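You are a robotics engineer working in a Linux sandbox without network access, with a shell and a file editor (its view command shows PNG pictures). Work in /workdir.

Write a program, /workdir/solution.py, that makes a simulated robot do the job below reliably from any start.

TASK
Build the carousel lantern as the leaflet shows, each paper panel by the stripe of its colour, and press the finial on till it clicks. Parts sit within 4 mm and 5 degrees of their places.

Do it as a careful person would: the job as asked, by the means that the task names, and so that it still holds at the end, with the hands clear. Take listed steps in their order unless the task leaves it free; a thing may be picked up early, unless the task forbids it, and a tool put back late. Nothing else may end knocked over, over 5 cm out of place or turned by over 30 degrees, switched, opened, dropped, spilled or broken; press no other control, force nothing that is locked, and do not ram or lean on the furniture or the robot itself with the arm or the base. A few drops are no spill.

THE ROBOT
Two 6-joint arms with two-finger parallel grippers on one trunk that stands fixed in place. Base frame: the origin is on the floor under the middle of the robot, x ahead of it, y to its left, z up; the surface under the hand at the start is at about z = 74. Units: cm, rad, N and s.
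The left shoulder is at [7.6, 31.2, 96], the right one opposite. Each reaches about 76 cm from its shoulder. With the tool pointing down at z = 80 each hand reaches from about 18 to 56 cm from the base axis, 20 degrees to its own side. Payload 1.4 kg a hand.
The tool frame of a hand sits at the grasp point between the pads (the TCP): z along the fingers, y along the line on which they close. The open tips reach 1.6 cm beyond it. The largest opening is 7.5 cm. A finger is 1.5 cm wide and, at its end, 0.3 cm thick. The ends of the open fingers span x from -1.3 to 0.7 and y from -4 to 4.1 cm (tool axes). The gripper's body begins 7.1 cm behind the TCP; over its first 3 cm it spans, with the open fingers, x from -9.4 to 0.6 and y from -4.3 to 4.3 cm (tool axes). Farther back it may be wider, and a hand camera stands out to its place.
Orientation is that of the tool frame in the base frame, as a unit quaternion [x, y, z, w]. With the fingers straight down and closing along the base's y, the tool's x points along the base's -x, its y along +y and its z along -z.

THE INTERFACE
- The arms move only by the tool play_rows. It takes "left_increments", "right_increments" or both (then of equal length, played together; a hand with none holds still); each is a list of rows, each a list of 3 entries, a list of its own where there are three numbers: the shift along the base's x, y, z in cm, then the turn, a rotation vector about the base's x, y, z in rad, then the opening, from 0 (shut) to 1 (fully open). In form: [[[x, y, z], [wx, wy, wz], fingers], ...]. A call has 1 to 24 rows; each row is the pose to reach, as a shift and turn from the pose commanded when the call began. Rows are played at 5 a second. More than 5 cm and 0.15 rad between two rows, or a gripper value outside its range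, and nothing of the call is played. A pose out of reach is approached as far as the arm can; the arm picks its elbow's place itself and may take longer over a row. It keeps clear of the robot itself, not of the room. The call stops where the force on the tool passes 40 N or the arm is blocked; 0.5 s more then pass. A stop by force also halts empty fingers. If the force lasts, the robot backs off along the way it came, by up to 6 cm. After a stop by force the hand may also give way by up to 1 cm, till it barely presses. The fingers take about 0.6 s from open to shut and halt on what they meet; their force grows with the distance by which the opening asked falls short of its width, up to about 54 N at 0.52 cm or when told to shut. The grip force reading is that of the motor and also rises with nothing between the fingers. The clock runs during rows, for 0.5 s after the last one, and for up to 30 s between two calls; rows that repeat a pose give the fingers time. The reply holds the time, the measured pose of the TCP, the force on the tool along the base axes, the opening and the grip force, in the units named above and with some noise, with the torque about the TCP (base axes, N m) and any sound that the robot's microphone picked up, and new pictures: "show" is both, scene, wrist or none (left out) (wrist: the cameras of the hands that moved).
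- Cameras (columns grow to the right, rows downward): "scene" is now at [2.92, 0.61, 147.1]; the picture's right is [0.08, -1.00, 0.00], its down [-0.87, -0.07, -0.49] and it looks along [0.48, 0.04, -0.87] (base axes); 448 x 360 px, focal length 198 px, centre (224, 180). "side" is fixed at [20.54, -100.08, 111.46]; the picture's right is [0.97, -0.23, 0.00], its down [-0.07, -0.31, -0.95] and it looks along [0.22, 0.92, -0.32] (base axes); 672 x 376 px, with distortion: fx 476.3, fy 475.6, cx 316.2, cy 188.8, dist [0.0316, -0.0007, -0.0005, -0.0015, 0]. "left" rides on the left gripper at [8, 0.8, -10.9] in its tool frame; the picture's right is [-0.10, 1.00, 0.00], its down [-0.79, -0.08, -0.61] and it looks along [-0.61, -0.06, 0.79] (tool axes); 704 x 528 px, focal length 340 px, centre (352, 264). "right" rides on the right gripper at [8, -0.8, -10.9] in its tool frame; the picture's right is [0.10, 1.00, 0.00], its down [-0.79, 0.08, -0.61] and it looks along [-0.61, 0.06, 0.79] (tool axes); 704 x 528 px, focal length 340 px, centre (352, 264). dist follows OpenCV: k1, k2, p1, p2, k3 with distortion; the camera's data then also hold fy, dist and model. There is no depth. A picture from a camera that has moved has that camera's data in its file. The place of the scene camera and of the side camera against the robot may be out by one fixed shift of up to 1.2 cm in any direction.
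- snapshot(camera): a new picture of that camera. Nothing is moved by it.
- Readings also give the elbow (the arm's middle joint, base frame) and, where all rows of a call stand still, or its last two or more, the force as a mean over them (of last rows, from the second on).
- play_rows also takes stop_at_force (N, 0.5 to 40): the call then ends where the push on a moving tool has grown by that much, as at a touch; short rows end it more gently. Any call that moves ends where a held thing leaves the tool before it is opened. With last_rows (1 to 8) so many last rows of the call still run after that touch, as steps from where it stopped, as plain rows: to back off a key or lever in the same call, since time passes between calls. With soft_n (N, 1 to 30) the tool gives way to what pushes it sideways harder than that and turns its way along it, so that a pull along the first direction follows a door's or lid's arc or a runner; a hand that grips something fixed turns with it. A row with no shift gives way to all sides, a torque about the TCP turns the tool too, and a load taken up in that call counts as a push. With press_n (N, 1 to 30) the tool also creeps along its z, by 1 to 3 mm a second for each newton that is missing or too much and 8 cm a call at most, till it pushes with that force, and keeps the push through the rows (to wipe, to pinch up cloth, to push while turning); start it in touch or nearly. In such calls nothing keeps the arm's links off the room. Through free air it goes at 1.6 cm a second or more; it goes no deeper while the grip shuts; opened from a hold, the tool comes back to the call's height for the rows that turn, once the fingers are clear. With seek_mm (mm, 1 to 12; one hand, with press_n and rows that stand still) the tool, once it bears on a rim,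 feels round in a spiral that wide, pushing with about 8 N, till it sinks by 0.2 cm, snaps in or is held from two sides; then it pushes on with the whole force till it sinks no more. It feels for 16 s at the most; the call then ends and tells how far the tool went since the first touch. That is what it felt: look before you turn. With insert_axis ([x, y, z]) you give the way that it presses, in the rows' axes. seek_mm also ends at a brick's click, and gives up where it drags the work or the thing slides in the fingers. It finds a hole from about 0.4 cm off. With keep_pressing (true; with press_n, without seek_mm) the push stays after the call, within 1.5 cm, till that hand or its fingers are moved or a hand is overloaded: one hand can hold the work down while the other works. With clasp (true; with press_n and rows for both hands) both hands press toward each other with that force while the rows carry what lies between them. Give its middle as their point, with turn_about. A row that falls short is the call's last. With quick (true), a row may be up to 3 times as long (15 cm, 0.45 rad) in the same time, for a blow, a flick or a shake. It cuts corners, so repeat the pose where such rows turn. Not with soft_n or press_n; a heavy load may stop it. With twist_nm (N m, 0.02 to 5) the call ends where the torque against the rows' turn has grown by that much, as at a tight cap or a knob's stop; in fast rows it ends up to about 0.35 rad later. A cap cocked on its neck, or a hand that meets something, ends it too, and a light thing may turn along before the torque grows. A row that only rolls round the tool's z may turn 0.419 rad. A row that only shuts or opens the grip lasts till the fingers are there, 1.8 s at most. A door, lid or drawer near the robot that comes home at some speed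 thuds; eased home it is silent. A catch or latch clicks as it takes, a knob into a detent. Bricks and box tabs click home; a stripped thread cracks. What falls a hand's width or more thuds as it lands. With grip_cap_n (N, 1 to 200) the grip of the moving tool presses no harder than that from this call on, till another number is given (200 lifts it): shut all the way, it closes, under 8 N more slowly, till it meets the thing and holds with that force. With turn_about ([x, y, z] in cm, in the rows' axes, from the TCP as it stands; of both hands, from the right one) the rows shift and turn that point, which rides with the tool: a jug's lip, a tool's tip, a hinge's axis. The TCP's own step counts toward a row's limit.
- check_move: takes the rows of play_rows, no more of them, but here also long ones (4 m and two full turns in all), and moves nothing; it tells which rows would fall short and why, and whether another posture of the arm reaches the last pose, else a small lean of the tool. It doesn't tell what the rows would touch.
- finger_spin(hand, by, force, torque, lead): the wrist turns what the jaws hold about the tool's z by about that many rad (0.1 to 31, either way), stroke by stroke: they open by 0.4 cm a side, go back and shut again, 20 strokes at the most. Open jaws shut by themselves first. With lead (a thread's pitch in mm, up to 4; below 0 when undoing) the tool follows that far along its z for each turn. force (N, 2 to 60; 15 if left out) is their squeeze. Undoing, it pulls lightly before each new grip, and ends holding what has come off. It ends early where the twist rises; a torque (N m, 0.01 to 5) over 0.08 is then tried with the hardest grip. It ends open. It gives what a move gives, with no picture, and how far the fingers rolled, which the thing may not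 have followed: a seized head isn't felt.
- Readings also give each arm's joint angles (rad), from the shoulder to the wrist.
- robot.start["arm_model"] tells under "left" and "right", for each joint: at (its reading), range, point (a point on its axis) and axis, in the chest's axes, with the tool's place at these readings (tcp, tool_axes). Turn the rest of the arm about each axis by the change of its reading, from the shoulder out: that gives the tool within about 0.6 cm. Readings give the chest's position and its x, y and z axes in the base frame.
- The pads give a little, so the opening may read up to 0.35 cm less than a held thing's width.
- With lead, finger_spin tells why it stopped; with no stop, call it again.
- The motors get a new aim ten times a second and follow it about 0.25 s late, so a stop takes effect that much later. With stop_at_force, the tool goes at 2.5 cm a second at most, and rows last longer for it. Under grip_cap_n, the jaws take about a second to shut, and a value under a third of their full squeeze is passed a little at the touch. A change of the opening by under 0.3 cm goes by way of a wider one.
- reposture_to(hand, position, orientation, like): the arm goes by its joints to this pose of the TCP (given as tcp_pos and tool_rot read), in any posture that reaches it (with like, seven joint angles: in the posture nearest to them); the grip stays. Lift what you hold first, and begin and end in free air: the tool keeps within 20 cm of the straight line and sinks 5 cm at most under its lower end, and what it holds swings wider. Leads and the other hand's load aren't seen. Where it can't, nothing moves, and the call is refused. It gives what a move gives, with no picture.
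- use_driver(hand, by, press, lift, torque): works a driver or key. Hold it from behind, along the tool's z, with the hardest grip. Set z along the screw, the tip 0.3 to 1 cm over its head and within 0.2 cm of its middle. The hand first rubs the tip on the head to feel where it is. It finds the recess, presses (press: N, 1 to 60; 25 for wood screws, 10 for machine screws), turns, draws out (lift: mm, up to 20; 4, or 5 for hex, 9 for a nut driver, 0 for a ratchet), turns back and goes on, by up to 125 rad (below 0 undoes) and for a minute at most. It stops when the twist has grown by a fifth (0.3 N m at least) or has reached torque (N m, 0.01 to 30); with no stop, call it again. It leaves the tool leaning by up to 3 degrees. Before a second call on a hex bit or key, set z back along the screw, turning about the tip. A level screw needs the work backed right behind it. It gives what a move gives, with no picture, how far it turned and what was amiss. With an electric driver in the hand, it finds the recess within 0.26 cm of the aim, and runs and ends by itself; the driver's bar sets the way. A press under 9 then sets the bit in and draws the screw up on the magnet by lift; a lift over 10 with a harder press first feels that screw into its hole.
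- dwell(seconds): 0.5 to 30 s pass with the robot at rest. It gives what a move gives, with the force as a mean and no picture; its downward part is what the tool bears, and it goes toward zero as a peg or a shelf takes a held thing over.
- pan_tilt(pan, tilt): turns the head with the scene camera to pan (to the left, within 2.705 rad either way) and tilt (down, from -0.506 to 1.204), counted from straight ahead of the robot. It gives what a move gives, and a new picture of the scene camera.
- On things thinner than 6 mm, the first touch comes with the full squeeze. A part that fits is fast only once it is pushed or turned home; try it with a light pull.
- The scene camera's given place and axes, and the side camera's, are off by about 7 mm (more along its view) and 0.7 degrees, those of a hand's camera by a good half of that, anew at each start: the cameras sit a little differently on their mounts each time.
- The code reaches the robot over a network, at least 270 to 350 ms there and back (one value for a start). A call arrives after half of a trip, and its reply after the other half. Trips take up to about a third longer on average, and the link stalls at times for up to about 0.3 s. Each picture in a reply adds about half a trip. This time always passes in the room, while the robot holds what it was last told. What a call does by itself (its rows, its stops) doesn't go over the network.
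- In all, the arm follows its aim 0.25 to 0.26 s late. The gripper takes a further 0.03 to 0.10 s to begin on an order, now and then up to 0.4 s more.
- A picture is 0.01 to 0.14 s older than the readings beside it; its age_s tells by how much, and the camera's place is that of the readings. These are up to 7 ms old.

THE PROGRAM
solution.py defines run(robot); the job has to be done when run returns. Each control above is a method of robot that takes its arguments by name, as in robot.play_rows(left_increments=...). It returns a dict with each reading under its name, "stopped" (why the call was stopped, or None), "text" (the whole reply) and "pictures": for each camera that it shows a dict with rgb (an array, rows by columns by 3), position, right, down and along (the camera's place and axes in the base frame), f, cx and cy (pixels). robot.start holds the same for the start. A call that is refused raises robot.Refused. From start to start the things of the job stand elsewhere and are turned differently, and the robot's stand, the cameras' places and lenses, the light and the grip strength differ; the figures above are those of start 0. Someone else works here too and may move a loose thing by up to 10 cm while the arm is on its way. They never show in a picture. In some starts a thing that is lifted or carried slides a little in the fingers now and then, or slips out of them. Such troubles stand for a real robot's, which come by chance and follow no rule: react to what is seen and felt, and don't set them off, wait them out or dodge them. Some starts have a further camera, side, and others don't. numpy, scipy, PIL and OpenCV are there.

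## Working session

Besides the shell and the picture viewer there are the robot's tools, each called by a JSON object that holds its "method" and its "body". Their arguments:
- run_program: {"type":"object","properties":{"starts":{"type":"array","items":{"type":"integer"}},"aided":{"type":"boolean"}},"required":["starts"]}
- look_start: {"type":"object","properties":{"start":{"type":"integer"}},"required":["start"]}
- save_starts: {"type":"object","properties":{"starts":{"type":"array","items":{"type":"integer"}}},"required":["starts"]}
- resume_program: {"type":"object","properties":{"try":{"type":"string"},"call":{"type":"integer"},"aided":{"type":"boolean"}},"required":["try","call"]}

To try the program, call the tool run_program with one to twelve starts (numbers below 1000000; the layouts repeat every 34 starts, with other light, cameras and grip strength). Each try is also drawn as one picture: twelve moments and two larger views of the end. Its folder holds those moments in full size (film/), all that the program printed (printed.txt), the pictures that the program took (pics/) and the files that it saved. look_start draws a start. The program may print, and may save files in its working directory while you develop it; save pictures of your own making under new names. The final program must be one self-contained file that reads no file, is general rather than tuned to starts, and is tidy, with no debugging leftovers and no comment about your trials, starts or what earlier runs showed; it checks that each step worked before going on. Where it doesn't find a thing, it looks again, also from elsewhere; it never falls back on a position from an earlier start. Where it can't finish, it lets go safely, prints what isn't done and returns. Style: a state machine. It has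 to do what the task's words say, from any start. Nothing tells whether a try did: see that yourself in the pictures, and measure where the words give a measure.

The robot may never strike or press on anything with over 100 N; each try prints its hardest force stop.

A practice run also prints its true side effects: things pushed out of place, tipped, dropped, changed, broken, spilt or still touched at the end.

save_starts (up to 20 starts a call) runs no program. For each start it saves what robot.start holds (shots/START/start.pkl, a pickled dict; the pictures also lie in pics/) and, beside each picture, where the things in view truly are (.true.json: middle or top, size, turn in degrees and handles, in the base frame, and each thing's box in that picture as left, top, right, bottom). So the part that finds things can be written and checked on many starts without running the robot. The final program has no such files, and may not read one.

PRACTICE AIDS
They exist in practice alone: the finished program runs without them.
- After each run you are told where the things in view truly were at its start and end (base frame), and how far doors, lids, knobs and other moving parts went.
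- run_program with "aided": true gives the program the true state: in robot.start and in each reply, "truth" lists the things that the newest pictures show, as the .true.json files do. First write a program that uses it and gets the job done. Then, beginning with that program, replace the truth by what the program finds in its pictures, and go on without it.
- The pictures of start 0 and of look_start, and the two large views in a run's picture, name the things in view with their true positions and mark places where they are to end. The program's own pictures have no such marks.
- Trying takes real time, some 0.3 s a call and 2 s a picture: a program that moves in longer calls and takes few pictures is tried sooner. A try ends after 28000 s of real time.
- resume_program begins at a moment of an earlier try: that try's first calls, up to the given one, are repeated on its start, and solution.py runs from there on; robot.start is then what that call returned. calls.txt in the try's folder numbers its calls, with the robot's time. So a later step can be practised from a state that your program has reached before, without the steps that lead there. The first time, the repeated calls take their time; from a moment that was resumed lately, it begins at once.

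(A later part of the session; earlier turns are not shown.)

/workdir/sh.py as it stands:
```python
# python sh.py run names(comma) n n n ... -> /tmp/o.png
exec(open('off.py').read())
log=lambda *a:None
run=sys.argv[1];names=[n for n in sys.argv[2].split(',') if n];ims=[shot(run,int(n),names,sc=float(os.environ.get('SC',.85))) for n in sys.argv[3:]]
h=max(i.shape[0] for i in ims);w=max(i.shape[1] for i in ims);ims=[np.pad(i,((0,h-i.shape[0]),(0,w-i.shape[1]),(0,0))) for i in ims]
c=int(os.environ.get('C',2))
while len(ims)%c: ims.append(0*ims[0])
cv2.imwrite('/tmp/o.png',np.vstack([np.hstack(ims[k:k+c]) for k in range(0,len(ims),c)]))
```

```bash
cd /workdir && awk '$1>=670 && $1<=830' runs/022_start143/log.txt | grep -v "see base\|see rack\|see tray\|see top\|see finial" | cut -c1-150 | head -150
```

```text
 672 == CHECK post 2 cpu 125.49
 672   PIC 148 right call 386
 672     see post 2 0.97 chi 0 len 839 sh 0.95 far 1.1 mm[-0.2 -0.4 -0.2] deg[0.4 0.8 -0.5]
 672   PIC 149 left call 387
 672     see post 2 0.94 chi 3 len 294 sh 0.89 far 0.8 mm[0.1 0.1 -0.5] deg[-0.2 -0.1 0.1]
 672 >> CHECK post 2 True mm[-0.0 0.0 0.5] deg[-0.0 0.3 -0.5]
 672 == CHOOSE post 2 cpu 125.79
 672 pick post 3 2.26 right
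 672 == TAKE post 3 cpu 126.01
 672   path left 3 gap 2.97 from 2.74
 683   path right 4 gap 2.03 from 2.31
 686   PIC 150 right call 393
 689   PIC 151 right call 395
 689     see post 3 0.96 chi 0 len 384 sh 0.88 far 0.5 mm[0.1 0.1 -0.1] deg[0.1 0.1 -0.0]
 692   PIC 152 right call 397
 692     see post 3 0.89 chi 2 len 319 sh 0.79 far 0.7 mm[-0.1 0.1 -0.0] deg[-0.0 -0.1 0.1]
 694     nudge [ 0.  -0.   0.   0.   6.5 -4. ] [ 1.8 -1.7 -0.6 -1.5  3.9 -4.1] [14.1 61.4 26.6 22.3 20.7 18.2] drift 0.00
 694 set mm[-0.6 0.1 0.4] deg[-0.4 0.1 0.3]
 696 grip post 3 1.73 51.70
 696   PIC 153 right call 400
 696     see post 3 1.00 chi 0 len 158 sh 0.37 far 0.6 mm[0.6 -0.0 0.0] deg[-0.2 -0.5 0.6]
 699   lift_clear 0.74 []
 699   PIC 154 right call 402
 699     see post 3 0.78 chi 1 len 260 sh 0.50 far 1.6 mm[-0.9 -0.4 -2.0] deg[-0.5 -0.1 0.2]
 699 held mm[-2.9 -0.2 -0.1] deg[-0.2 0.8 0.6]
 699 == BRING post 3 cpu 129.98
 699 way 0.00 0.00 1 slack 0.00
 699   path right 5 gap 1.80 from 0.55
 709   PIC 155 right call 406
 712   PIC 156 right call 408
 712     see post 3 0.71 chi 2 len 257 sh 0.49 far 1.3 mm[2.8 0.2 0.7] deg[0.4 -1.6 0.1]
 712   path left 3 gap 3.35 from 3.16
 720   PIC 157 left call 412
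 720     see post 3 0.85 chi 10 len 533 sh 0.63 far 2.4 mm[-3.2 0.1 2.0] deg[-0.0 0.0 0.5]
 720   PIC 158 right call 413
 720     see post 3 0.70 chi 2 len 251 sh 0.52 far 0.6 mm[0.1 0.0 0.1] deg[0.0 -0.0 0.1]
 720 == FIT post 3 cpu 132.73
 723   PIC 159 left call 415
 723     see post 3 0.80 chi 1 len 515 sh 0.62 far 0.4 mm[0.2 0.2 -0.2] deg[0.0 0.0 0.0]
 723   PIC 160 right call 416
 723     see post 3 0.68 chi 26 len 271 sh 0.50 far 0.7 mm[1.6 0.1 0.0] deg[0.1 -0.9 -0.0]
 723   vague 0.92
 723   path left 2 gap 3.35 from 3.33
 727   PIC 161 left call 419
 727     see post 3 0.83 chi 7 len 491 sh 0.60 far 0.5 mm[-1.2 0.1 0.7] deg[-0.1 0.9 0.1]
 727   PIC 162 right call 420
 727     see post 3 0.65 chi 16 len 250 sh 0.51 far 0.9 mm[0.1 0.0 0.4] deg[0.1 -0.0 -0.0]
 727   vague again 0.20
 727   lined [-0.8 -1.4 -4.6] [-0.4  0.3  0.2]
 730     nudge [-0.  13.1 -0.   0.  -3.6 12.2] [-4.2  4.4 -5.   9.2  4.1 16.6] [14.1 45.1 22.5 17.2 32.4 17.4] drift 0.00
 731     nudge [ 0.  12.3  0.  -0.  -8.8  7.2] [  0.5   7.  -10.   12.   -0.3   6.3] [14.1 41.3 22.5 17.3 36.7 14.6] drift 0.00
 733     nudge [ 0.  12.3  0.  -0.  -8.3  6.1] [-0.1  5.  -7.2  9.1  1.   3. ] [14.1 41.5 22.4 17.4 36.7 15.2] drift 0.00
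 734     nudge [ 0.  12.4  0.  -0.  -9.4  8. ] [-0.7  4.4 -5.3  6.8  0.5  7.4] [14.1 41.6 22.4 17.4 36.7 17.1] drift 0.00
 736     nudge [ 0.  11.8  0.  -0.  -9.7  4.5] [-2.1  4.6 -5.8  8.6 -0.3  7.1] [14.1 41.7 22.4 17.5 36.7 17.5] drift 0.00
 736   PIC 163 left call 426
 736     see post 3 0.81 chi 2 len 485 sh 0.59 far 0.7 mm[-0.6 -0.4 0.3] deg[-0.1 0.1 -0.1]
 736   PIC 164 right call 427
 736     see post 3 0.66 chi 16 len 243 sh 0.49 far 0.8 mm[0.1 0.0 0.2] deg[0.0 -0.0 0.1]
 736   vague 0.14
 736   lined [-0.8 -1.9 -5.3] [-0.9  0.5 -1.2]
 738     nudge [ 0.  14.7  0.  -6.5 -6.9 -0. ] [-3.4  2.8 -1.   0.3  5.5 -0.6] [14.1 41.8 22.4  9.6 36.7 15.8] drift 0.00
 740     nudge [ 0.  14.2  0.  -0.  -8.9 12.2] [-1.6  4.  -4.   8.6  2.9 12.4] [14.1 41.9 22.4 17.6 36.8 15.8] drift 0.00
 741     nudge [ 0.  13.8  0.  -5.6 -9.2 -0. ] [ 2.6  1.  -1.6  0.  -0.4 -2.9] [14.1 42.  22.3 14.  36.8 15.7] drift 0.00
 742     nudge [ 0.  13.8  0.  -0.  -9.5 10.6] [-0.7  3.5 -4.   5.6  1.2  4.7] [14.1 42.  22.4 17.6 36.8 15.7] drift 0.00
 744     nudge [  0.   13.1   0.   -4.9 -10.4  -0. ] [ 0.3  5.3 -7.7  6.3  1.  -1.6] [14.1 42.1 22.3 17.7 36.8 18.2] drift 0.00
 744   PIC 165 left call 433
 744     see post 3 0.81 chi 7 len 472 sh 0.57 far 1.3 mm[-1.0 -0.7 0.7] deg[-0.1 0.1 -0.1]
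 744   PIC 166 right call 434
 744     see post 3 0.66 chi 116 len 253 sh 0.47 far 1.5 mm[2.5 0.1 1.0] deg[0.1 -1.5 -0.1]
 744   vague 1.00
 744   lined [-4.  -2.5 -6.9] [-1.6  2.6 -1.2]
 746     nudge [  0.   14.1   0.   -6.  -21.6   0. ] [  0.9  10.  -13.4  10.9   0.3  -0.4] [14.1 42.3 22.3 19.1 36.8 18.2] drift 0.00
 748     nudge [  0.   13.4   0.   -0.  -22.3   8.5] [ -0.5   8.5 -12.4  15.    0.    5.4] [14.1 42.5 22.3 17.7 36.8 18.2] drift 0.00
 749     nudge [  0.   13.5   0.   -0.  -22.3   9.3] [-0.2  6.1 -8.2  9.6  1.5  1.8] [14.1 42.8 22.3 17.8 36.8 18.2] drift 0.00
 751     nudge [  0.   13.1   0.   -0.  -23.8  10.9] [-2.   6.7 -8.8 11.5 -0.3 12.2] [14.1 43.  22.3 17.9 36.8 18.2] drift 0.00
 752     nudge [  0.   12.8   0.   -0.  -23.1   6. ] [-1.6  0.5 -1.1  3.6 -0.2  5.9] [14.1 43.2 22.3 18.  36.8 17.3] drift 0.00
 756   PIC 167 left call 441
 756     see post 3 0.79 chi 133 len 551 sh 0.67 far 4.8 mm[-13.4 -2.9 4.3] deg[-0.5 9.5 -0.2]
 756   PIC 168 right call 442
 756     see post 3 0.67 chi 78 len 248 sh 0.46 far 2.8 mm[3.7 1.0 2.0] deg[0.7 -2.4 -0.1]
 756 >> FIT stir post 3 mm[7.9 -8.5 16.3] deg[4.4 -0.4 1.2] [1.2 3.6]
 756 == FIT post 3 cpu 136.41
 760   PIC 169 left call 444
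 760     see post 3 0.79 chi 1 len 599 sh 0.73 far 1.1 mm[-2.7 -0.6 -0.3] deg[-0.2 2.4 0.0]
 760   PIC 170 right call 445
 760     see post 3 0.66 chi 16 len 224 sh 0.49 far 1.2 mm[0.5 0.4 1.2] deg[0.1 -0.1 0.2]
 760   vague 0.22
 760   lined [ -4.7  -3.9 -11.4] [ 0.9 -0.7 -0.5]
 762     nudge [  0.   31.8  -0.   -9.8 -25.3  -0. ] [ 0.8  8.2 -6.8  5.2  8.5 -3.3] [14.1 42.  21.9 19.  37.8 17.4] drift 0.00
 764     nudge [-11.1  30.    0.   -8.2 -16.2   0. ] [-13.6  13.2  -5.    3.2  22.4  -6.9] [13.  41.7 21.8 19.  38.2 17.4] drift 0.00
 765     nudge [ -6.3  27.7   0.   -0.  -28.1  21.3] [-6.1  7.2 -7.1 10.9  8.7 10.2] [11.8 41.9 21.7 17.7 38.4 17.4] drift 0.00
 767     nudge [ -3.3  27.1   0.   -0.  -32.5  17.6] [-2.   1.8 -0.7  3.7  3.   7.3] [11.9 42.1 21.7 17.8 38.5 18.2] drift 0.00
 768     nudge [ -3.1  26.9   0.   -0.  -32.9  17. ] [ -2.8  11.7 -13.8  20.5   3.7  14.4] [12.5 42.2 21.7 17.8 38.5 18.2] drift 0.00
 768   PIC 171 left call 451
 768     see post 3 0.75 chi 14 len 585 sh 0.71 far 1.3 mm[-1.6 0.3 -0.3] deg[0.1 0.3 -0.2]
 768   PIC 172 right call 452
 768     see post 3 0.58 chi 2 len 229 sh 0.50 far 0.7 mm[0.1 0.0 0.0] deg[-0.1 0.0 0.0]
 768   vague 0.17
 768   lined [ -5.1  -3.2 -11.9] [-0.8  1.8  0.5]
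 771     nudge [  0.   27.7   0.   -0.  -28.7  18.4] [-1.9  3.1 -4.3 16.1  0.1 20.1] [14.1 42.4 21.6 17.9 38.6 18.2] drift 0.00
 772     nudge [  0.   28.8   0.   -7.5 -26.6   9.3] [ 1.   2.  -1.4  0.   1.9  1.9] [14.1 42.5 21.6 19.4 38.5 17.1] drift 0.00
 774     nudge [  0.   28.    0.   -0.  -29.3  19.3] [ 1.6  6.9 -5.6 10.4  3.7 15.4] [14.1 42.5 21.6 18.1 38.5 18.2] drift 0.00
 775     nudge [ -6.6  27.2   0.   -0.  -27.9  13.5] [-14.    9.7  -3.   15.5  17.   23.5] [12.6 42.6 21.5 18.1 38.6 18.2] drift 0.00
 776     nudge [  0.   24.1   0.   -0.  -33.8  16.6] [ 0.9  3.5 -3.2  5.   1.8  7.9] [14.1 42.8 21.4 18.3 38.6 11.8] drift 0.00
 776   PIC 173 left call 458
 776     see post 3 0.77 chi 25 len 588 sh 0.71 far 0.6 mm[-0.9 -0.2 0.2] deg[0.1 0.4 -0.1]
 776   PIC 174 right call 459
 776     see post 3 0.66 chi 1 len 228 sh 0.46 far 0.6 mm[0.0 0.0 -0.0] deg[0.0 -0.0 0.0]
 776   vague 0.14
 776   lined [ -6.   -3.2 -12.2] [-0.4  3.1 -0.5]
 779     nudge [  0.   26.1   0.   -7.  -33.4   2.9] [ 0.5  6.8 -8.3  7.8  3.7 -0.1] [14.1 42.8 21.4 19.9 38.7 17.4] drift 0.00
 780     nudge [ -2.9  24.5   0.   -0.  -33.8  13. ] [-3.3  9.  -9.1 11.4  5.1  6.1] [ 9.  43.  21.3 18.4 38.7 18.2] drift 0.00
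 782     nudge [ -5.6  25.9   0.   -0.  -32.8  -0. ] [ -9.6  17.2 -15.9  19.4  14.1  -0.1] [ 8.9 43.2 21.3 18.5 38.7 18.2] drift 0.00
 783     nudge [  0.   18.4   0.   -0.  -33.8  11.4] [-0.2  5.3 -7.5 12.7  1.6 12.5] [14.1 43.6 21.2 18.6 38.8 18.2] drift 0.00
 785     nudge [  0.   17.5   0.   -4.7 -33.8  -0. ] [-1.3  2.6 -1.9  1.6  2.1 -0.5] [14.1 43.8 21.2 20.3 38.8 17.5] drift 0.00
 789   PIC 175 left call 466
 789     see post 3 0.72 chi 2139 len 427 sh 0.78 far 5.2 mm[-12.6 -1.6 3.7] deg[-0.1 11.4 -0.1]
 789   PIC 176 right call 467
 789     see post 3 0.64 chi 7 len 250 sh 0.45 far 0.8 mm[0.2 0.0 0.6] deg[-0.1 0.0 0.1]
 789 >> FIT stir post 3 mm[7.2 -10.5 18.6] deg[4.6 0.0 -1.6] [1.3 3.9]
 789 == FIT post 3 cpu 138.18
 792   PIC 177 left call 469
 792     see post 3 0.70 chi 0 len 633 sh 0.78 far 0.5 mm[-0.6 0.2 -0.3] deg[0.0 -0.1 0.0]
 792   PIC 178 right call 470
 792     see post 3 0.64 chi 8 len 230 sh 0.49 far 0.9 mm[0.2 -0.0 0.6] deg[-0.1 0.0 0.2]
 792   vague 0.22
 792   lined [ -8.6  -1.5 -12.8] [0.3 3.3 1.2]
 795     nudge [ -3.8  15.5  -0.   -0.  -33.8  -0. ] [-6.   4.  -1.2  8.3 11.1 11. ] [ 7.8 43.9 19.9 19.5 39.1 17.5] drift 0.00
 796     nudge [ -3.7  15.7   0.   -0.  -33.8  -0. ] [-6.2 10.1 -5.9  9.3 12.2  1.6] [ 7.8 44.  19.8 19.5 39.3 17.5] drift 0.00
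 798     nudge [-24.1  29.4  15.7  -0.   -0.   30. ] [-31.3  26.   12.1  12.1  57.7  33.5] [ 7.8 44.1 19.7 19.6 27.8 17.5] drift 0.00
 799     nudge [-24.7  22.   28.  -17.2  -0.   30. ] [-30.7   6.5  39.  -21.3  55.4  27.9] [ 7.8 44.2 20.8 21.6 27.7 15.3] drift 0.00
 801     nudge [-22.5  24.3  26.  -18.2  -0.   30. ] [-25.   15.4  26.8 -16.   52.5  17. ] [ 7.8 43.9 15.5 19.1 27.7 16.6] drift 0.00
 801   PIC 179 left call 476
 801     see post 3 0.69 chi 3 len 416 sh 0.77 far 1.2 mm[-1.1 0.8 -0.7] deg[0.2 0.1 -0.2]
 801   PIC 180 right call 477
 801     see post 3 0.66 chi 5 len 285 sh 0.53 far 0.9 mm[0.1 0.0 0.0] deg[-0.0 -0.0 0.0]
 801   vague 0.29
 801   lined [ -7.6  -2.7 -13.2] [ 0.4 13.7 10.4]
 804     nudge [  0.    4.3  -0.    0.  -33.8  12.4] [-0.2  3.9 -5.5 13.6 -0.3 14.4] [14.1 43.5 14.7 19.9 39.2 18.2] drift 0.00
 805     nudge [  0.    4.2   0.   -0.  -33.5  12.3] [ 0.2  0.3 -1.7  7.3 -2.5 10.7] [14.1 43.5 14.7 20.  39.1 16.9] drift 0.00
 807     nudge [  0.    4.9   0.   -0.  -31.   12.3] [-0.3 -0.   0.   4.8 -1.5 10.4] [14.1 43.5 14.7 20.  39.  17.9] drift 0.00
 808     nudge [  0.    5.3   0.   -0.  -30.   12. ] [-1.2 -0.1  1.9  0.6  1.7  4.4] [14.1 43.5 14.7 20.1 38.9 18.2] drift 0.00
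 810     nudge [  0.    5.8  -0.   -0.  -31.7  11.7] [-0.2  0.3 -0.3  3.1 -1.   4.6] [14.1 43.5 14.7 20.1 38.9 18.2] drift 0.00
 810   PIC 181 left call 483
 810     see post 3 0.68 chi 5 len 442 sh 0.80 far 0.4 mm[0.2 0.3 -0.2] deg[0.1 0.1 0.0]
 810   PIC 182 right call 484
 810     see post 3 0.59 chi 2 len 229 sh 0.49 far 0.6 mm[0.0 -0.0 0.0] deg[-0.0 -0.0 0.0]
 810   vague 0.16
 810   lined [ -7.7  -1.8 -13.2] [ 1.2 13.4  9.7]
 812     nudge [  0.    4.   -0.   -0.  -30.7   9.7] [ 0.1  1.4 -0.6  0.4  1.1 -0.4] [14.1 43.5 14.7 20.1 38.9 18.2] drift 0.00
```

```bash
cd /workdir && awk '$1>=1364 && $1<=1400' runs/022_start143/log.txt | cut -c1-150; echo; awk '$1>=1430' runs/022_start143/log.txt | grep ">>\|TROUB\|way " | cut -c1-150 | head -30;  echo; awk '$1>=740 && $1<=1200' runs/022_start146/log.txt | grep ">>\|TROUB\|way \|== PASS\|== TAKE\|held" | cut -c1-150 | head -40
```

```text
1364   PIC 327 left call 873
1364     see base 0.92 chi 2 len 446 sh 0.08 far 0.8 mm[0.0 -0.0 -0.0] deg[-0.0 0.0 0.0]
1364     see green panel 0.99 chi 0 len 168 sh 0.21 far 0.6 mm[0.5 -0.5 -0.5] deg[-0.1 -0.1 -0.0]
1364   PIC 328 right call 874
1364     see base 0.73 chi 1 len 62 sh 0.11 far 0.9 mm[0.8 -0.4 -0.4] deg[-0.1 -0.1 -0.1]
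1364 >> SEAT green panel mm[0.3 -0.2 1.1] deg[-0.0 0.1 0.2] 0.06 0.12 [ 0.  -0.1  2.1]
1364 == RELEASE green panel cpu 202.38
1372 == CHECK green panel cpu 202.41
1372   PIC 329 right call 878
1372     see base 0.73 chi 3 len 1351 sh 0.30 far 1.2 mm[1.3 0.0 0.3] deg[-0.1 -0.2 0.2]
1372     see green panel 0.62 chi 0 len 66 sh 0.24 far 1.1 mm[0.2 0.0 1.6] deg[0.4 0.2 0.0]
1372   PIC 330 left call 879
1372     see base 0.89 chi 14 len 418 sh 0.09 far 0.8 mm[-0.0 0.1 -0.0] deg[0.0 0.0 0.0]
1372   path left 4 gap 2.97 from 3.86
1384   path right 2 gap 3.05 from 2.48
1389   PIC 331 right call 886
1389     see base 0.78 chi 3 len 2879 sh 0.91 far 1.7 mm[0.4 -0.1 -0.1] deg[-0.0 -0.2 0.2]
1389     see rack 0.94 chi 2 len 547 sh 0.46 far 0.7 mm[0.1 0.1 0.2] deg[0.0 0.0 -0.0]
1389     see green panel 0.63 chi 0 len 375 sh 0.53 far 1.2 mm[-1.9 0.2 -0.5] deg[0.3 -0.5 0.2]
1389   path right 2 gap 2.59 from 3.03
1389 CHECKED right hand would fall short: row 24 (row 24: joint 4 at its end (1 is at the shoulder); short by 0.4 cm and 5.096 rad; another posture of
1400   PIC 332 right call 890
1400     see base 0.75 chi 4 len 2057 sh 0.76 far 1.8 mm[-0.1 1.0 0.2] deg[0.2 -0.1 0.3]
1400     see rack 0.85 chi 8 len 496 sh 0.30 far 0.8 mm[0.2 0.2 0.1] deg[0.0 0.0 -0.1]
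1400     see tray 0.99 chi 11 len 201 sh 0.17 far 1.5 mm[-0.4 -0.3 0.5] deg[-0.0 -0.0 -0.0]
1400     see green panel 0.75 chi 2 len 151 sh 0.69 far 2.7 mm[-3.1 -0.9 0.3] deg[0.3 2.1 -0.4]
1400 >> CHECK green panel True mm[-4.8 -1.1 5.0] deg[1.0 2.0 -0.1]
1400 TROUBLE Trouble('the green panel does not sit right')
1400 == RECOVER green panel cpu 209.63
1400 == CHOOSE green panel cpu 209.63
1400 pick green panel 8.21 right
1400 == TAKE green panel cpu 209.76

1432 way 5.73 5.73 1 slack 0.00
1486 >> FIT plain green panel mm[-1.3 1.4 -0.2] deg[0.0 2.2 0.8] [ 0.3 13. ]
1526 >> FIT rock green panel mm[-2.6 2.4 -0.5] deg[0.1 3.4 0.6] [ 0.4 13. ]
1563 >> FIT plain green panel mm[-2.9 1.8 -0.0] deg[-0.0 0.9 1.0] [ 0.4 13. ]
1603 >> FIT stir green panel mm[4.5 4.7 -1.4] deg[1.3 2.7 1.3] [ 0.8 13. ]
1644 >> FIT plain green panel mm[0.9 -0.3 -10.1] deg[-0.3 1.6 0.7] [ 0.2 12. ]
1647 >> SEAT green panel mm[1.3 -1.8 87.6] deg[-0.6 0.0 1.1] 0.31 8.83 [ 9.7 -2.3  0.2]
1651 >> SEAT green panel mm[1.0 0.5 57.6] deg[-0.4 -0.6 0.3] 0.14 5.81 [ 8.4 -1.8  0.3]
1655 >> SEAT green panel mm[0.3 2.7 34.2] deg[0.8 -0.4 -0.4] 0.28 3.51 [-0.4 -0.8  3.4]
1660 >> SEAT green panel mm[1.2 0.1 -0.6] deg[0.2 -0.7 0.3] 0.15 -0.04 [-6.3  1.9  2.2]
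1666 >> CHECK green panel True mm[1.1 0.0 0.2] deg[0.2 -0.6 0.1]
1686 way 0.48 0.48 1 slack 0.00
1735 >> FIT plain red panel mm[-0.5 0.7 -14.1] deg[1.2 1.3 -0.3] [ 0.1 11.7]
1738 >> SEAT red panel mm[-1.3 0.9 81.7] deg[0.3 0.2 -0.5] 0.21 8.21 [ 7.5 -6.4  1.4]
1742 >> SEAT red panel mm[-1.9 2.2 49.5] deg[0.3 0.2 0.3] 0.31 4.99 [ 0.2 -0.2  1.9]
1747 >> SEAT red panel mm[-1.3 -1.4 17.0] deg[-0.1 0.1 0.2] 0.20 1.71 [1.3 1.1 2.2]
1751 >> SEAT red panel mm[-0.8 -0.8 0.1] deg[-0.1 0.0 -0.2] 0.13 0.02 [-0.3  0.5  3.2]
1757 >> CHECK red panel True mm[0.6 -0.8 -0.3] deg[-0.1 -0.0 0.5]
1775 way 0.69 0.69 1 slack 0.00
1806 >> FIT plain blue panel mm[-0.9 1.5 -10.4] deg[0.6 -1.7 0.2] [ 0.2 12. ]
1810 >> SEAT blue panel mm[-0.8 2.5 85.7] deg[0.6 -0.6 -0.1] 0.27 8.64 [ 4.8 -7.5  2. ]
1814 >> SEAT blue panel mm[0.6 2.1 53.4] deg[0.3 -0.7 -0.7] 0.25 5.37 [ 4.2 -8.4  0.4]
1817 >> SEAT blue panel mm[-0.4 3.1 20.3] deg[0.4 -0.3 -0.3] 0.32 2.08 [-0.3  0.3  2.6]
1821 >> SEAT blue panel mm[-0.4 2.3 0.2] deg[0.4 0.1 0.1] 0.24 0.06 [-1.9 -0.6  4.6]
1841 >> CHECK blue panel True mm[-1.3 0.1 -2.6] deg[0.0 0.1 0.3]
1921 way 0.93 0.93 1 slack 0.00
1958 >> FIT plain yellow panel mm[-0.5 0.3 -8.1] deg[-2.1 0.7 0.2] [ 0.1 12.4]
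1962 >> SEAT yellow panel mm[0.6 0.5 94.3] deg[-0.0 0.4 -0.1] 0.09 9.43 [4.2 1.4 1.6]
1965 >> SEAT yellow panel mm[0.7 0.2 61.6] deg[-0.2 0.1 -0.6] 0.14 6.19 [ 0.  -1.1  3.5]
1969 >> SEAT yellow panel mm[-0.5 -1.1 29.1] deg[-0.2 0.1 0.6] 0.16 2.93 [-1.  -0.3  3.4]

 765 held mm[2.8 -0.6 0.3] deg[1.0 0.5 0.6]
 765 way 1.95 1.95 1 slack 0.00
 805 >> FIT plain green panel mm[2.9 2.4 1.2] deg[0.7 0.2 0.3] [ 0.4 13.2]
 822 >> FIT rock green panel mm[4.9 6.0 -0.0] deg[1.6 1.0 0.1] [ 0.8 13.2]
 844 >> FIT plain green panel mm[2.0 8.3 0.0] deg[1.6 1.3 0.1] [ 0.9 13.2]
 871 >> FIT stir green panel mm[7.5 3.0 1.3] deg[1.0 -0.7 0.3] [ 0.8 13.2]
 883 >> FIT plain green panel mm[4.4 4.4 1.6] deg[1.2 0.0 0.4] [ 0.7 13.3]
 904 >> FIT rock green panel mm[0.7 6.0 -0.0] deg[1.5 1.0 0.2] [ 0.6 13.2]
 904 TROUBLE Trouble('the green panel does not go into its place')
 911 way 1.23 5.23 1 slack 0.00
 937 >> FIT plain green panel mm[1.8 7.1 -0.3] deg[1.6 0.7 -0.1] [ 0.7 13.2]
 952 >> FIT rock green panel mm[1.5 6.7 -0.8] deg[1.7 1.4 0.4] [ 0.7 13.1]
 970 >> FIT plain green panel mm[1.8 7.1 -0.3] deg[1.4 1.2 0.0] [ 0.7 13.1]
 980 >> FIT stir green panel mm[4.0 8.7 -0.4] deg[2.9 0.8 0.8] [ 1.  13.3]
1007 >> FIT plain green panel mm[3.0 7.8 0.3] deg[0.8 1.9 0.4] [ 0.9 13.1]
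1027 >> FIT rock green panel mm[-0.1 7.6 -0.7] deg[1.7 1.2 0.1] [ 0.8 13.1]
1027 TROUBLE Trouble('the green panel does not go into its place')
1037 way 1.26 9.26 1 slack 0.00
1076 >> FIT plain green panel mm[-1.8 0.3 -12.8] deg[-0.1 1.7 0.4] [ 0.2 11.7]
1080 >> SEAT green panel mm[-0.2 -0.7 85.0] deg[-0.0 0.3 -0.0] 0.07 8.51 [ 7.8 -0.4  0.8]
1084 >> SEAT green panel mm[-0.2 -1.2 54.4] deg[-0.2 0.1 -0.1] 0.13 5.46 [ 9.  -0.7  0.3]
1087 >> SEAT green panel mm[0.6 -0.4 23.2] deg[-0.1 0.2 -0.4] 0.11 2.33 [ 0.4 -1.1  1.8]
1091 >> SEAT green panel mm[-0.3 1.1 -0.2] deg[0.2 0.1 0.1] 0.12 0.00 [ 1.3 -0.6  3.6]
1098 >> CHECK green panel True mm[-0.4 0.9 -1.0] deg[0.2 0.3 0.3]
1098 == TAKE red panel cpu 171.49
1118 held mm[0.1 -0.3 -0.3] deg[-0.0 -0.8 -0.1]
1118 way 0.00 0.00 1 slack 0.00
1158 >> FIT plain red panel mm[-0.6 0.9 -10.0] deg[1.2 0.7 -0.1] [ 0.1 12.1]
1162 >> SEAT red panel mm[-0.3 -1.3 88.7] deg[-0.2 0.1 -0.0] 0.13 8.89 [ 5.5 -6.6  2.3]
1166 >> SEAT red panel mm[-0.5 0.2 52.2] deg[0.2 0.2 0.3] 0.08 5.24 [-1.3  1.6  0.7]
1170 >> SEAT red panel mm[-0.2 -0.5 21.0] deg[-0.0 0.1 -0.0] 0.06 2.10 [-0.5  0.6  2.7]
1174 >> SEAT red panel mm[0.0 -0.3 0.2] deg[-0.0 0.0 -0.2] 0.04 0.03 [-1.2  1.2  4.2]
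1180 >> CHECK red panel True mm[0.3 -0.0 -0.1] deg[0.1 0.0 -0.2]
1180 == TAKE blue panel cpu 178.24
1197 held mm[0.9 -0.3 0.3] deg[-0.0 -1.3 -0.1]
1197 way 0.00 0.00 1 slack 0.00
```

```bash
cd /workdir && SC=.85 C=2 python sh.py 022_157 "" 176 177 2>&1 | tail -2
```

```text
(no output)
```

View /tmp/o.png

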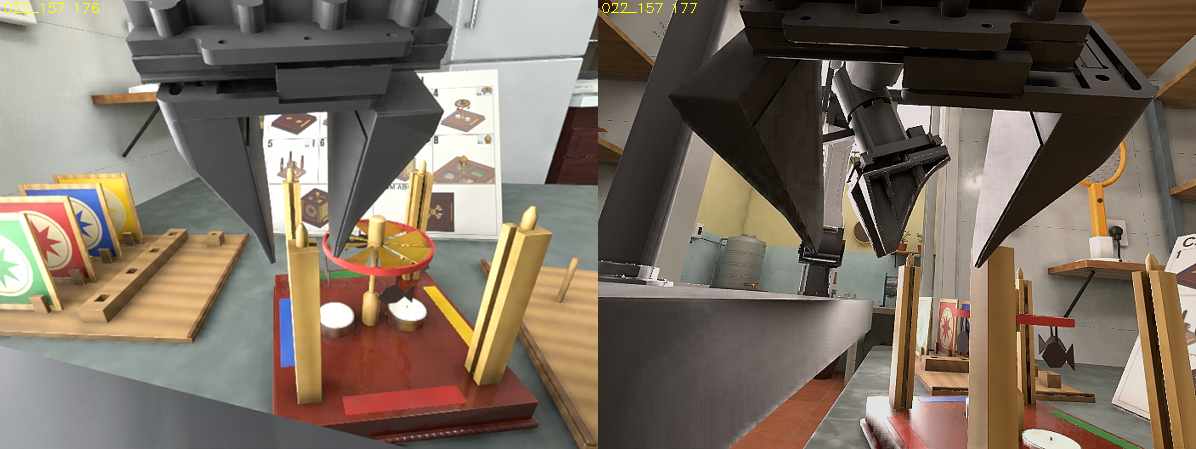

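```bash
cd /workdir && awk '$1>=765 && $1<=850' runs/022_start146/log.txt | grep -v "see rack\|see tray\|see top\|see finial" | cut -c1-150 | head -100
```

```text
 765   lift_clear 0.77 []
 765   PIC 178 right call 442
 765     see green panel 0.80 chi 2 len 225 sh 0.47 far 1.7 mm[-1.1 2.8 0.8] deg[1.3 0.2 1.0]
 765 held mm[2.8 -0.6 0.3] deg[1.0 0.5 0.6]
 765 == BRING green panel cpu 128.25
 765 way 1.95 1.95 1 slack 0.00
 765   path right 3 gap 0.67 from 0.91
 771   PIC 179 right call 445
 774   PIC 180 right call 447
 774     see base 0.92 chi 0 len 357 sh 0.07 far 0.6 mm[-0.7 -0.6 -0.3] deg[-0.1 0.1 -0.0]
 774     see green panel 0.65 chi 11 len 214 sh 0.47 far 3.0 mm[-1.8 -1.7 -0.1] deg[-0.7 0.3 1.0]
 776   path left 2 gap 4.08 from 3.22
 786   PIC 181 left call 451
 786     see base 0.89 chi 3 len 1811 sh 0.58 far 1.4 mm[-0.9 -0.2 0.4] deg[0.0 0.0 -0.0]
 786     see green panel 0.96 chi 6 len 681 sh 0.80 far 1.9 mm[-0.0 1.0 0.2] deg[0.4 0.1 -0.2]
 786   PIC 182 right call 452
 786     see base 0.85 chi 1 len 394 sh 0.07 far 0.4 mm[0.0 -0.2 -0.0] deg[-0.0 0.0 -0.0]
 786     see green panel 0.70 chi 36 len 183 sh 0.48 far 2.1 mm[-0.6 -0.7 0.1] deg[-0.3 -0.1 0.6]
 786 == FIT green panel cpu 134.62
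 789   PIC 183 left call 454
 789     see base 0.86 chi 22 len 1799 sh 0.58 far 1.6 mm[0.3 -0.9 0.4] deg[-0.1 -0.0 0.0]
 789     see green panel 0.95 chi 9 len 685 sh 0.82 far 2.6 mm[0.6 1.2 0.1] deg[0.4 0.1 -0.2]
 789   PIC 184 right call 455
 789     see base 0.92 chi 6 len 519 sh 0.10 far 1.5 mm[0.5 -1.4 -0.2] deg[-0.1 -0.0 -0.1]
 789     see green panel 0.71 chi 4 len 177 sh 0.47 far 1.1 mm[0.0 0.0 0.0] deg[0.0 -0.1 0.2]
 789   vague 0.20
 789   lined [-0.1 -2.2  0.1] [-0.6 -0.2 -0.1]
 792     nudge [  0.    0.   -0.    0.  -12.2  -4.7] [  0.5   1.7   0.6  -5.8 -10.2  -1. ] [12.7 42.3 28.3  7.3 23.8 16.4] drift 0.00
 793     nudge [ 0.  -4.9 -0.   8.   0.   0. ] [ 0.9 -0.8 -0.2  5.4 -0.  -0.7] [12.7 38.7 28.3  9.2 21.2 18.2] drift 0.00
 795     nudge [ 0.  -3.7 -0.  -0.   0.  -4.1] [ -0.2  -0.4 -22.9  12.2   0.3  -0.6] [12.7 40.3 28.3 10.8 21.2 18.2] drift 0.00
 796     nudge [ 0.  12.2  0.   6.1  0.   0. ] [-0.6 18.6 -0.2 10.7 -0.1 -0.2] [12.7 42.3 28.3 10.9 21.2 18.2] drift 0.00
 798     nudge [ 0.  -9.7  0.  -0.   0.  10.9] [ -1.  -27.4  19.3  -5.    0.1  11.9] [12.7 41.9 28.2  9.  21.3 18.2] drift 0.00
 798   PIC 185 left call 461
 798     see base 0.90 chi 77 len 1811 sh 0.58 far 1.2 mm[-0.3 0.8 -0.0] deg[0.0 0.0 0.0]
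 798     see green panel 0.97 chi 16 len 688 sh 0.82 far 3.1 mm[0.3 0.1 -0.4] deg[-0.0 0.1 -0.2]
 798   PIC 186 right call 462
 798     see base 0.91 chi 3 len 532 sh 0.10 far 1.2 mm[0.9 -0.5 -0.1] deg[-0.0 -0.1 0.0]
 798     see green panel 0.69 chi 3 len 188 sh 0.48 far 0.8 mm[0.0 0.0 0.0] deg[0.0 -0.0 0.1]
 798   vague 0.22
 798   lined [ 2.9  1.4 -1.7] [-0.  -0.2 -0.1]
 801     nudge [ 0.   8.4 -0.  -9.9  6.9 -0. ] [  0.4   6.4   1.3 -12.9   5.4  -0.2] [12.7 39.5 28.3 18.2 21.3 17.6] drift 0.00
 801   PIC 187 left call 464
 801     see base 0.91 chi 7 len 1811 sh 0.58 far 0.9 mm[0.0 -0.3 0.3] deg[-0.0 -0.0 -0.1]
 801     see green panel 0.97 chi 11 len 684 sh 0.82 far 2.4 mm[0.2 0.1 -0.2] deg[0.0 0.0 -0.1]
 801   PIC 188 right call 465
 801     see base 0.91 chi 5 len 548 sh 0.10 far 1.5 mm[0.4 -0.2 0.1] deg[0.0 -0.0 -0.0]
 801     see green panel 0.54 chi 8 len 187 sh 0.49 far 0.8 mm[0.0 0.0 -0.2] deg[0.0 -0.0 0.0]
 801   vague 0.17
 801   lined [-0.5 -0.4 -0.2] [-0.3  0.2 -0.2]
 805   PIC 189 left call 467
 805     see base 0.81 chi 12 len 1793 sh 0.57 far 0.5 mm[-0.0 0.1 -0.0] deg[0.0 0.0 -0.0]
 805     see green panel 0.99 chi 10 len 675 sh 0.80 far 2.5 mm[1.7 -0.1 1.0] deg[0.1 -0.2 -0.2]
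 805   PIC 190 right call 468
 805     see base 0.90 chi 8 len 565 sh 0.11 far 1.6 mm[1.3 -0.1 -0.3] deg[0.0 -0.0 -0.1]
 805     see green panel 0.70 chi 4 len 184 sh 0.48 far 0.8 mm[-0.0 0.0 0.0] deg[0.0 -0.0 0.0]
 805 >> FIT plain green panel mm[2.9 2.4 1.2] deg[0.7 0.2 0.3] [ 0.4 13.2]
 808 == FIT green panel cpu 136.47
 809   PIC 191 left call 471
 809     see base 0.91 chi 37 len 1780 sh 0.57 far 0.9 mm[-0.3 0.5 0.0] deg[0.0 0.0 -0.1]
 809     see green panel 0.99 chi 6 len 679 sh 0.82 far 2.9 mm[1.8 -0.5 -1.2] deg[-0.2 -0.1 -1.1]
 809   PIC 192 right call 472
 809     see base 0.89 chi 3 len 516 sh 0.10 far 1.8 mm[1.8 -1.7 -0.1] deg[-0.2 -0.2 -0.2]
 809     see green panel 0.75 chi 12 len 183 sh 0.48 far 2.4 mm[-1.1 0.5 0.2] deg[0.2 0.3 0.9]
 809   vague 0.26
 809   lined [-1.2  1.2  2.4] [ 0.  -0.4  0.1]
 812     nudge [-0.  -4.2 -0.   0.   8.7 -4.5] [-4.2 -0.2  2.4 -1.1 10.8  0.2] [12.7 34.6 28.3  9.2 22.2 18.2] drift 0.00
 812   PIC 193 left call 474
 812     see base 0.92 chi 13 len 1785 sh 0.57 far 0.5 mm[0.0 0.1 0.0] deg[0.0 0.0 0.1]
 812     see green panel 0.98 chi 19 len 683 sh 0.81 far 2.7 mm[0.3 0.9 0.6] deg[0.1 -0.0 -0.1]
 812   PIC 194 right call 475
 812     see base 0.90 chi 7 len 538 sh 0.10 far 1.4 mm[0.7 -1.0 0.1] deg[-0.1 -0.1 -0.1]
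 812     see green panel 0.66 chi 5 len 180 sh 0.48 far 0.9 mm[-0.0 0.1 0.0] deg[0.0 -0.0 0.1]
 812   vague 0.19
 812   lined [ 0.  -1.4  1.2] [-0.5 -0.5  0. ]
 815     nudge [ 0.  -4.2 -0.   0.  -9.5 -2.6] [ -0.4  -2.1  -0.4   0.1 -12.1  -3.8] [12.7 36.2 28.3  9.1 25.  18.2] drift 0.00
 816     nudge [ 0.   0.  -0.   0.   9.4  3.3] [ 0.7  1.5 -1.3  0.6  4.9  2.7] [12.7 40.6 28.3  9.2 20.9 17.6] drift 0.00
 816   PIC 195 left call 478
 816     see base 0.91 chi 21 len 1794 sh 0.58 far 0.7 mm[-0.1 0.1 -0.0] deg[0.0 0.0 0.0]
 816     see green panel 0.95 chi 11 len 683 sh 0.82 far 2.4 mm[0.0 -0.0 -0.7] deg[-0.0 0.1 -0.1]
 816   PIC 196 right call 479
 816     see base 0.93 chi 3 len 550 sh 0.10 far 0.9 mm[0.4 -0.4 0.0] deg[-0.0 -0.0 -0.1]
 816     see green panel 0.71 chi 3 len 189 sh 0.48 far 0.8 mm[0.0 0.0 0.0] deg[-0.0 -0.0 0.1]
 816   vague 0.17
 816   lined [-0.2  0.3  1.5] [-0.1 -0.5  0.1]
 822   PIC 197 left call 481
 822     see base 0.80 chi 12 len 1783 sh 0.57 far 0.9 mm[0.0 -0.4 0.2] deg[-0.0 -0.0 0.0]
 822     see green panel 0.98 chi 9 len 628 sh 0.76 far 2.5 mm[1.8 0.1 0.8] deg[0.3 -0.2 -0.2]
 822   PIC 198 right call 482
 822     see base 0.84 chi 3 len 497 sh 0.10 far 1.7 mm[1.4 -0.1 -0.6] deg[-0.0 -0.1 -0.1]
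 822     see green panel 0.65 chi 3 len 189 sh 0.49 far 0.6 mm[-0.0 0.0 0.0] deg[0.0 -0.0 0.0]
 822 >> FIT rock green panel mm[4.9 6.0 -0.0] deg[1.6 1.0 0.1] [ 0.8 13.2]
 825 == FIT green panel cpu 138.30
 826   PIC 199 left call 485
 826     see base 0.92 chi 2 len 1790 sh 0.57 far 0.4 mm[-0.0 0.0 -0.0] deg[0.0 0.0 0.0]
 826     see green panel 0.99 chi 7 len 683 sh 0.81 far 3.3 mm[2.3 0.1 -1.5] deg[-0.2 -0.2 -1.1]
 826   PIC 200 right call 486
 826     see base 0.88 chi 4 len 519 sh 0.10 far 1.8 mm[1.9 -1.5 0.3] deg[-0.1 -0.3 -0.1]
 826     see green panel 0.72 chi 15 len 187 sh 0.47 far 2.6 mm[-1.3 0.4 0.3] deg[0.2 0.4 0.9]
 826   vague 0.23
 826   lined [-1.4  1.  -0.1] [ 0.1 -0.3  0.4]
```

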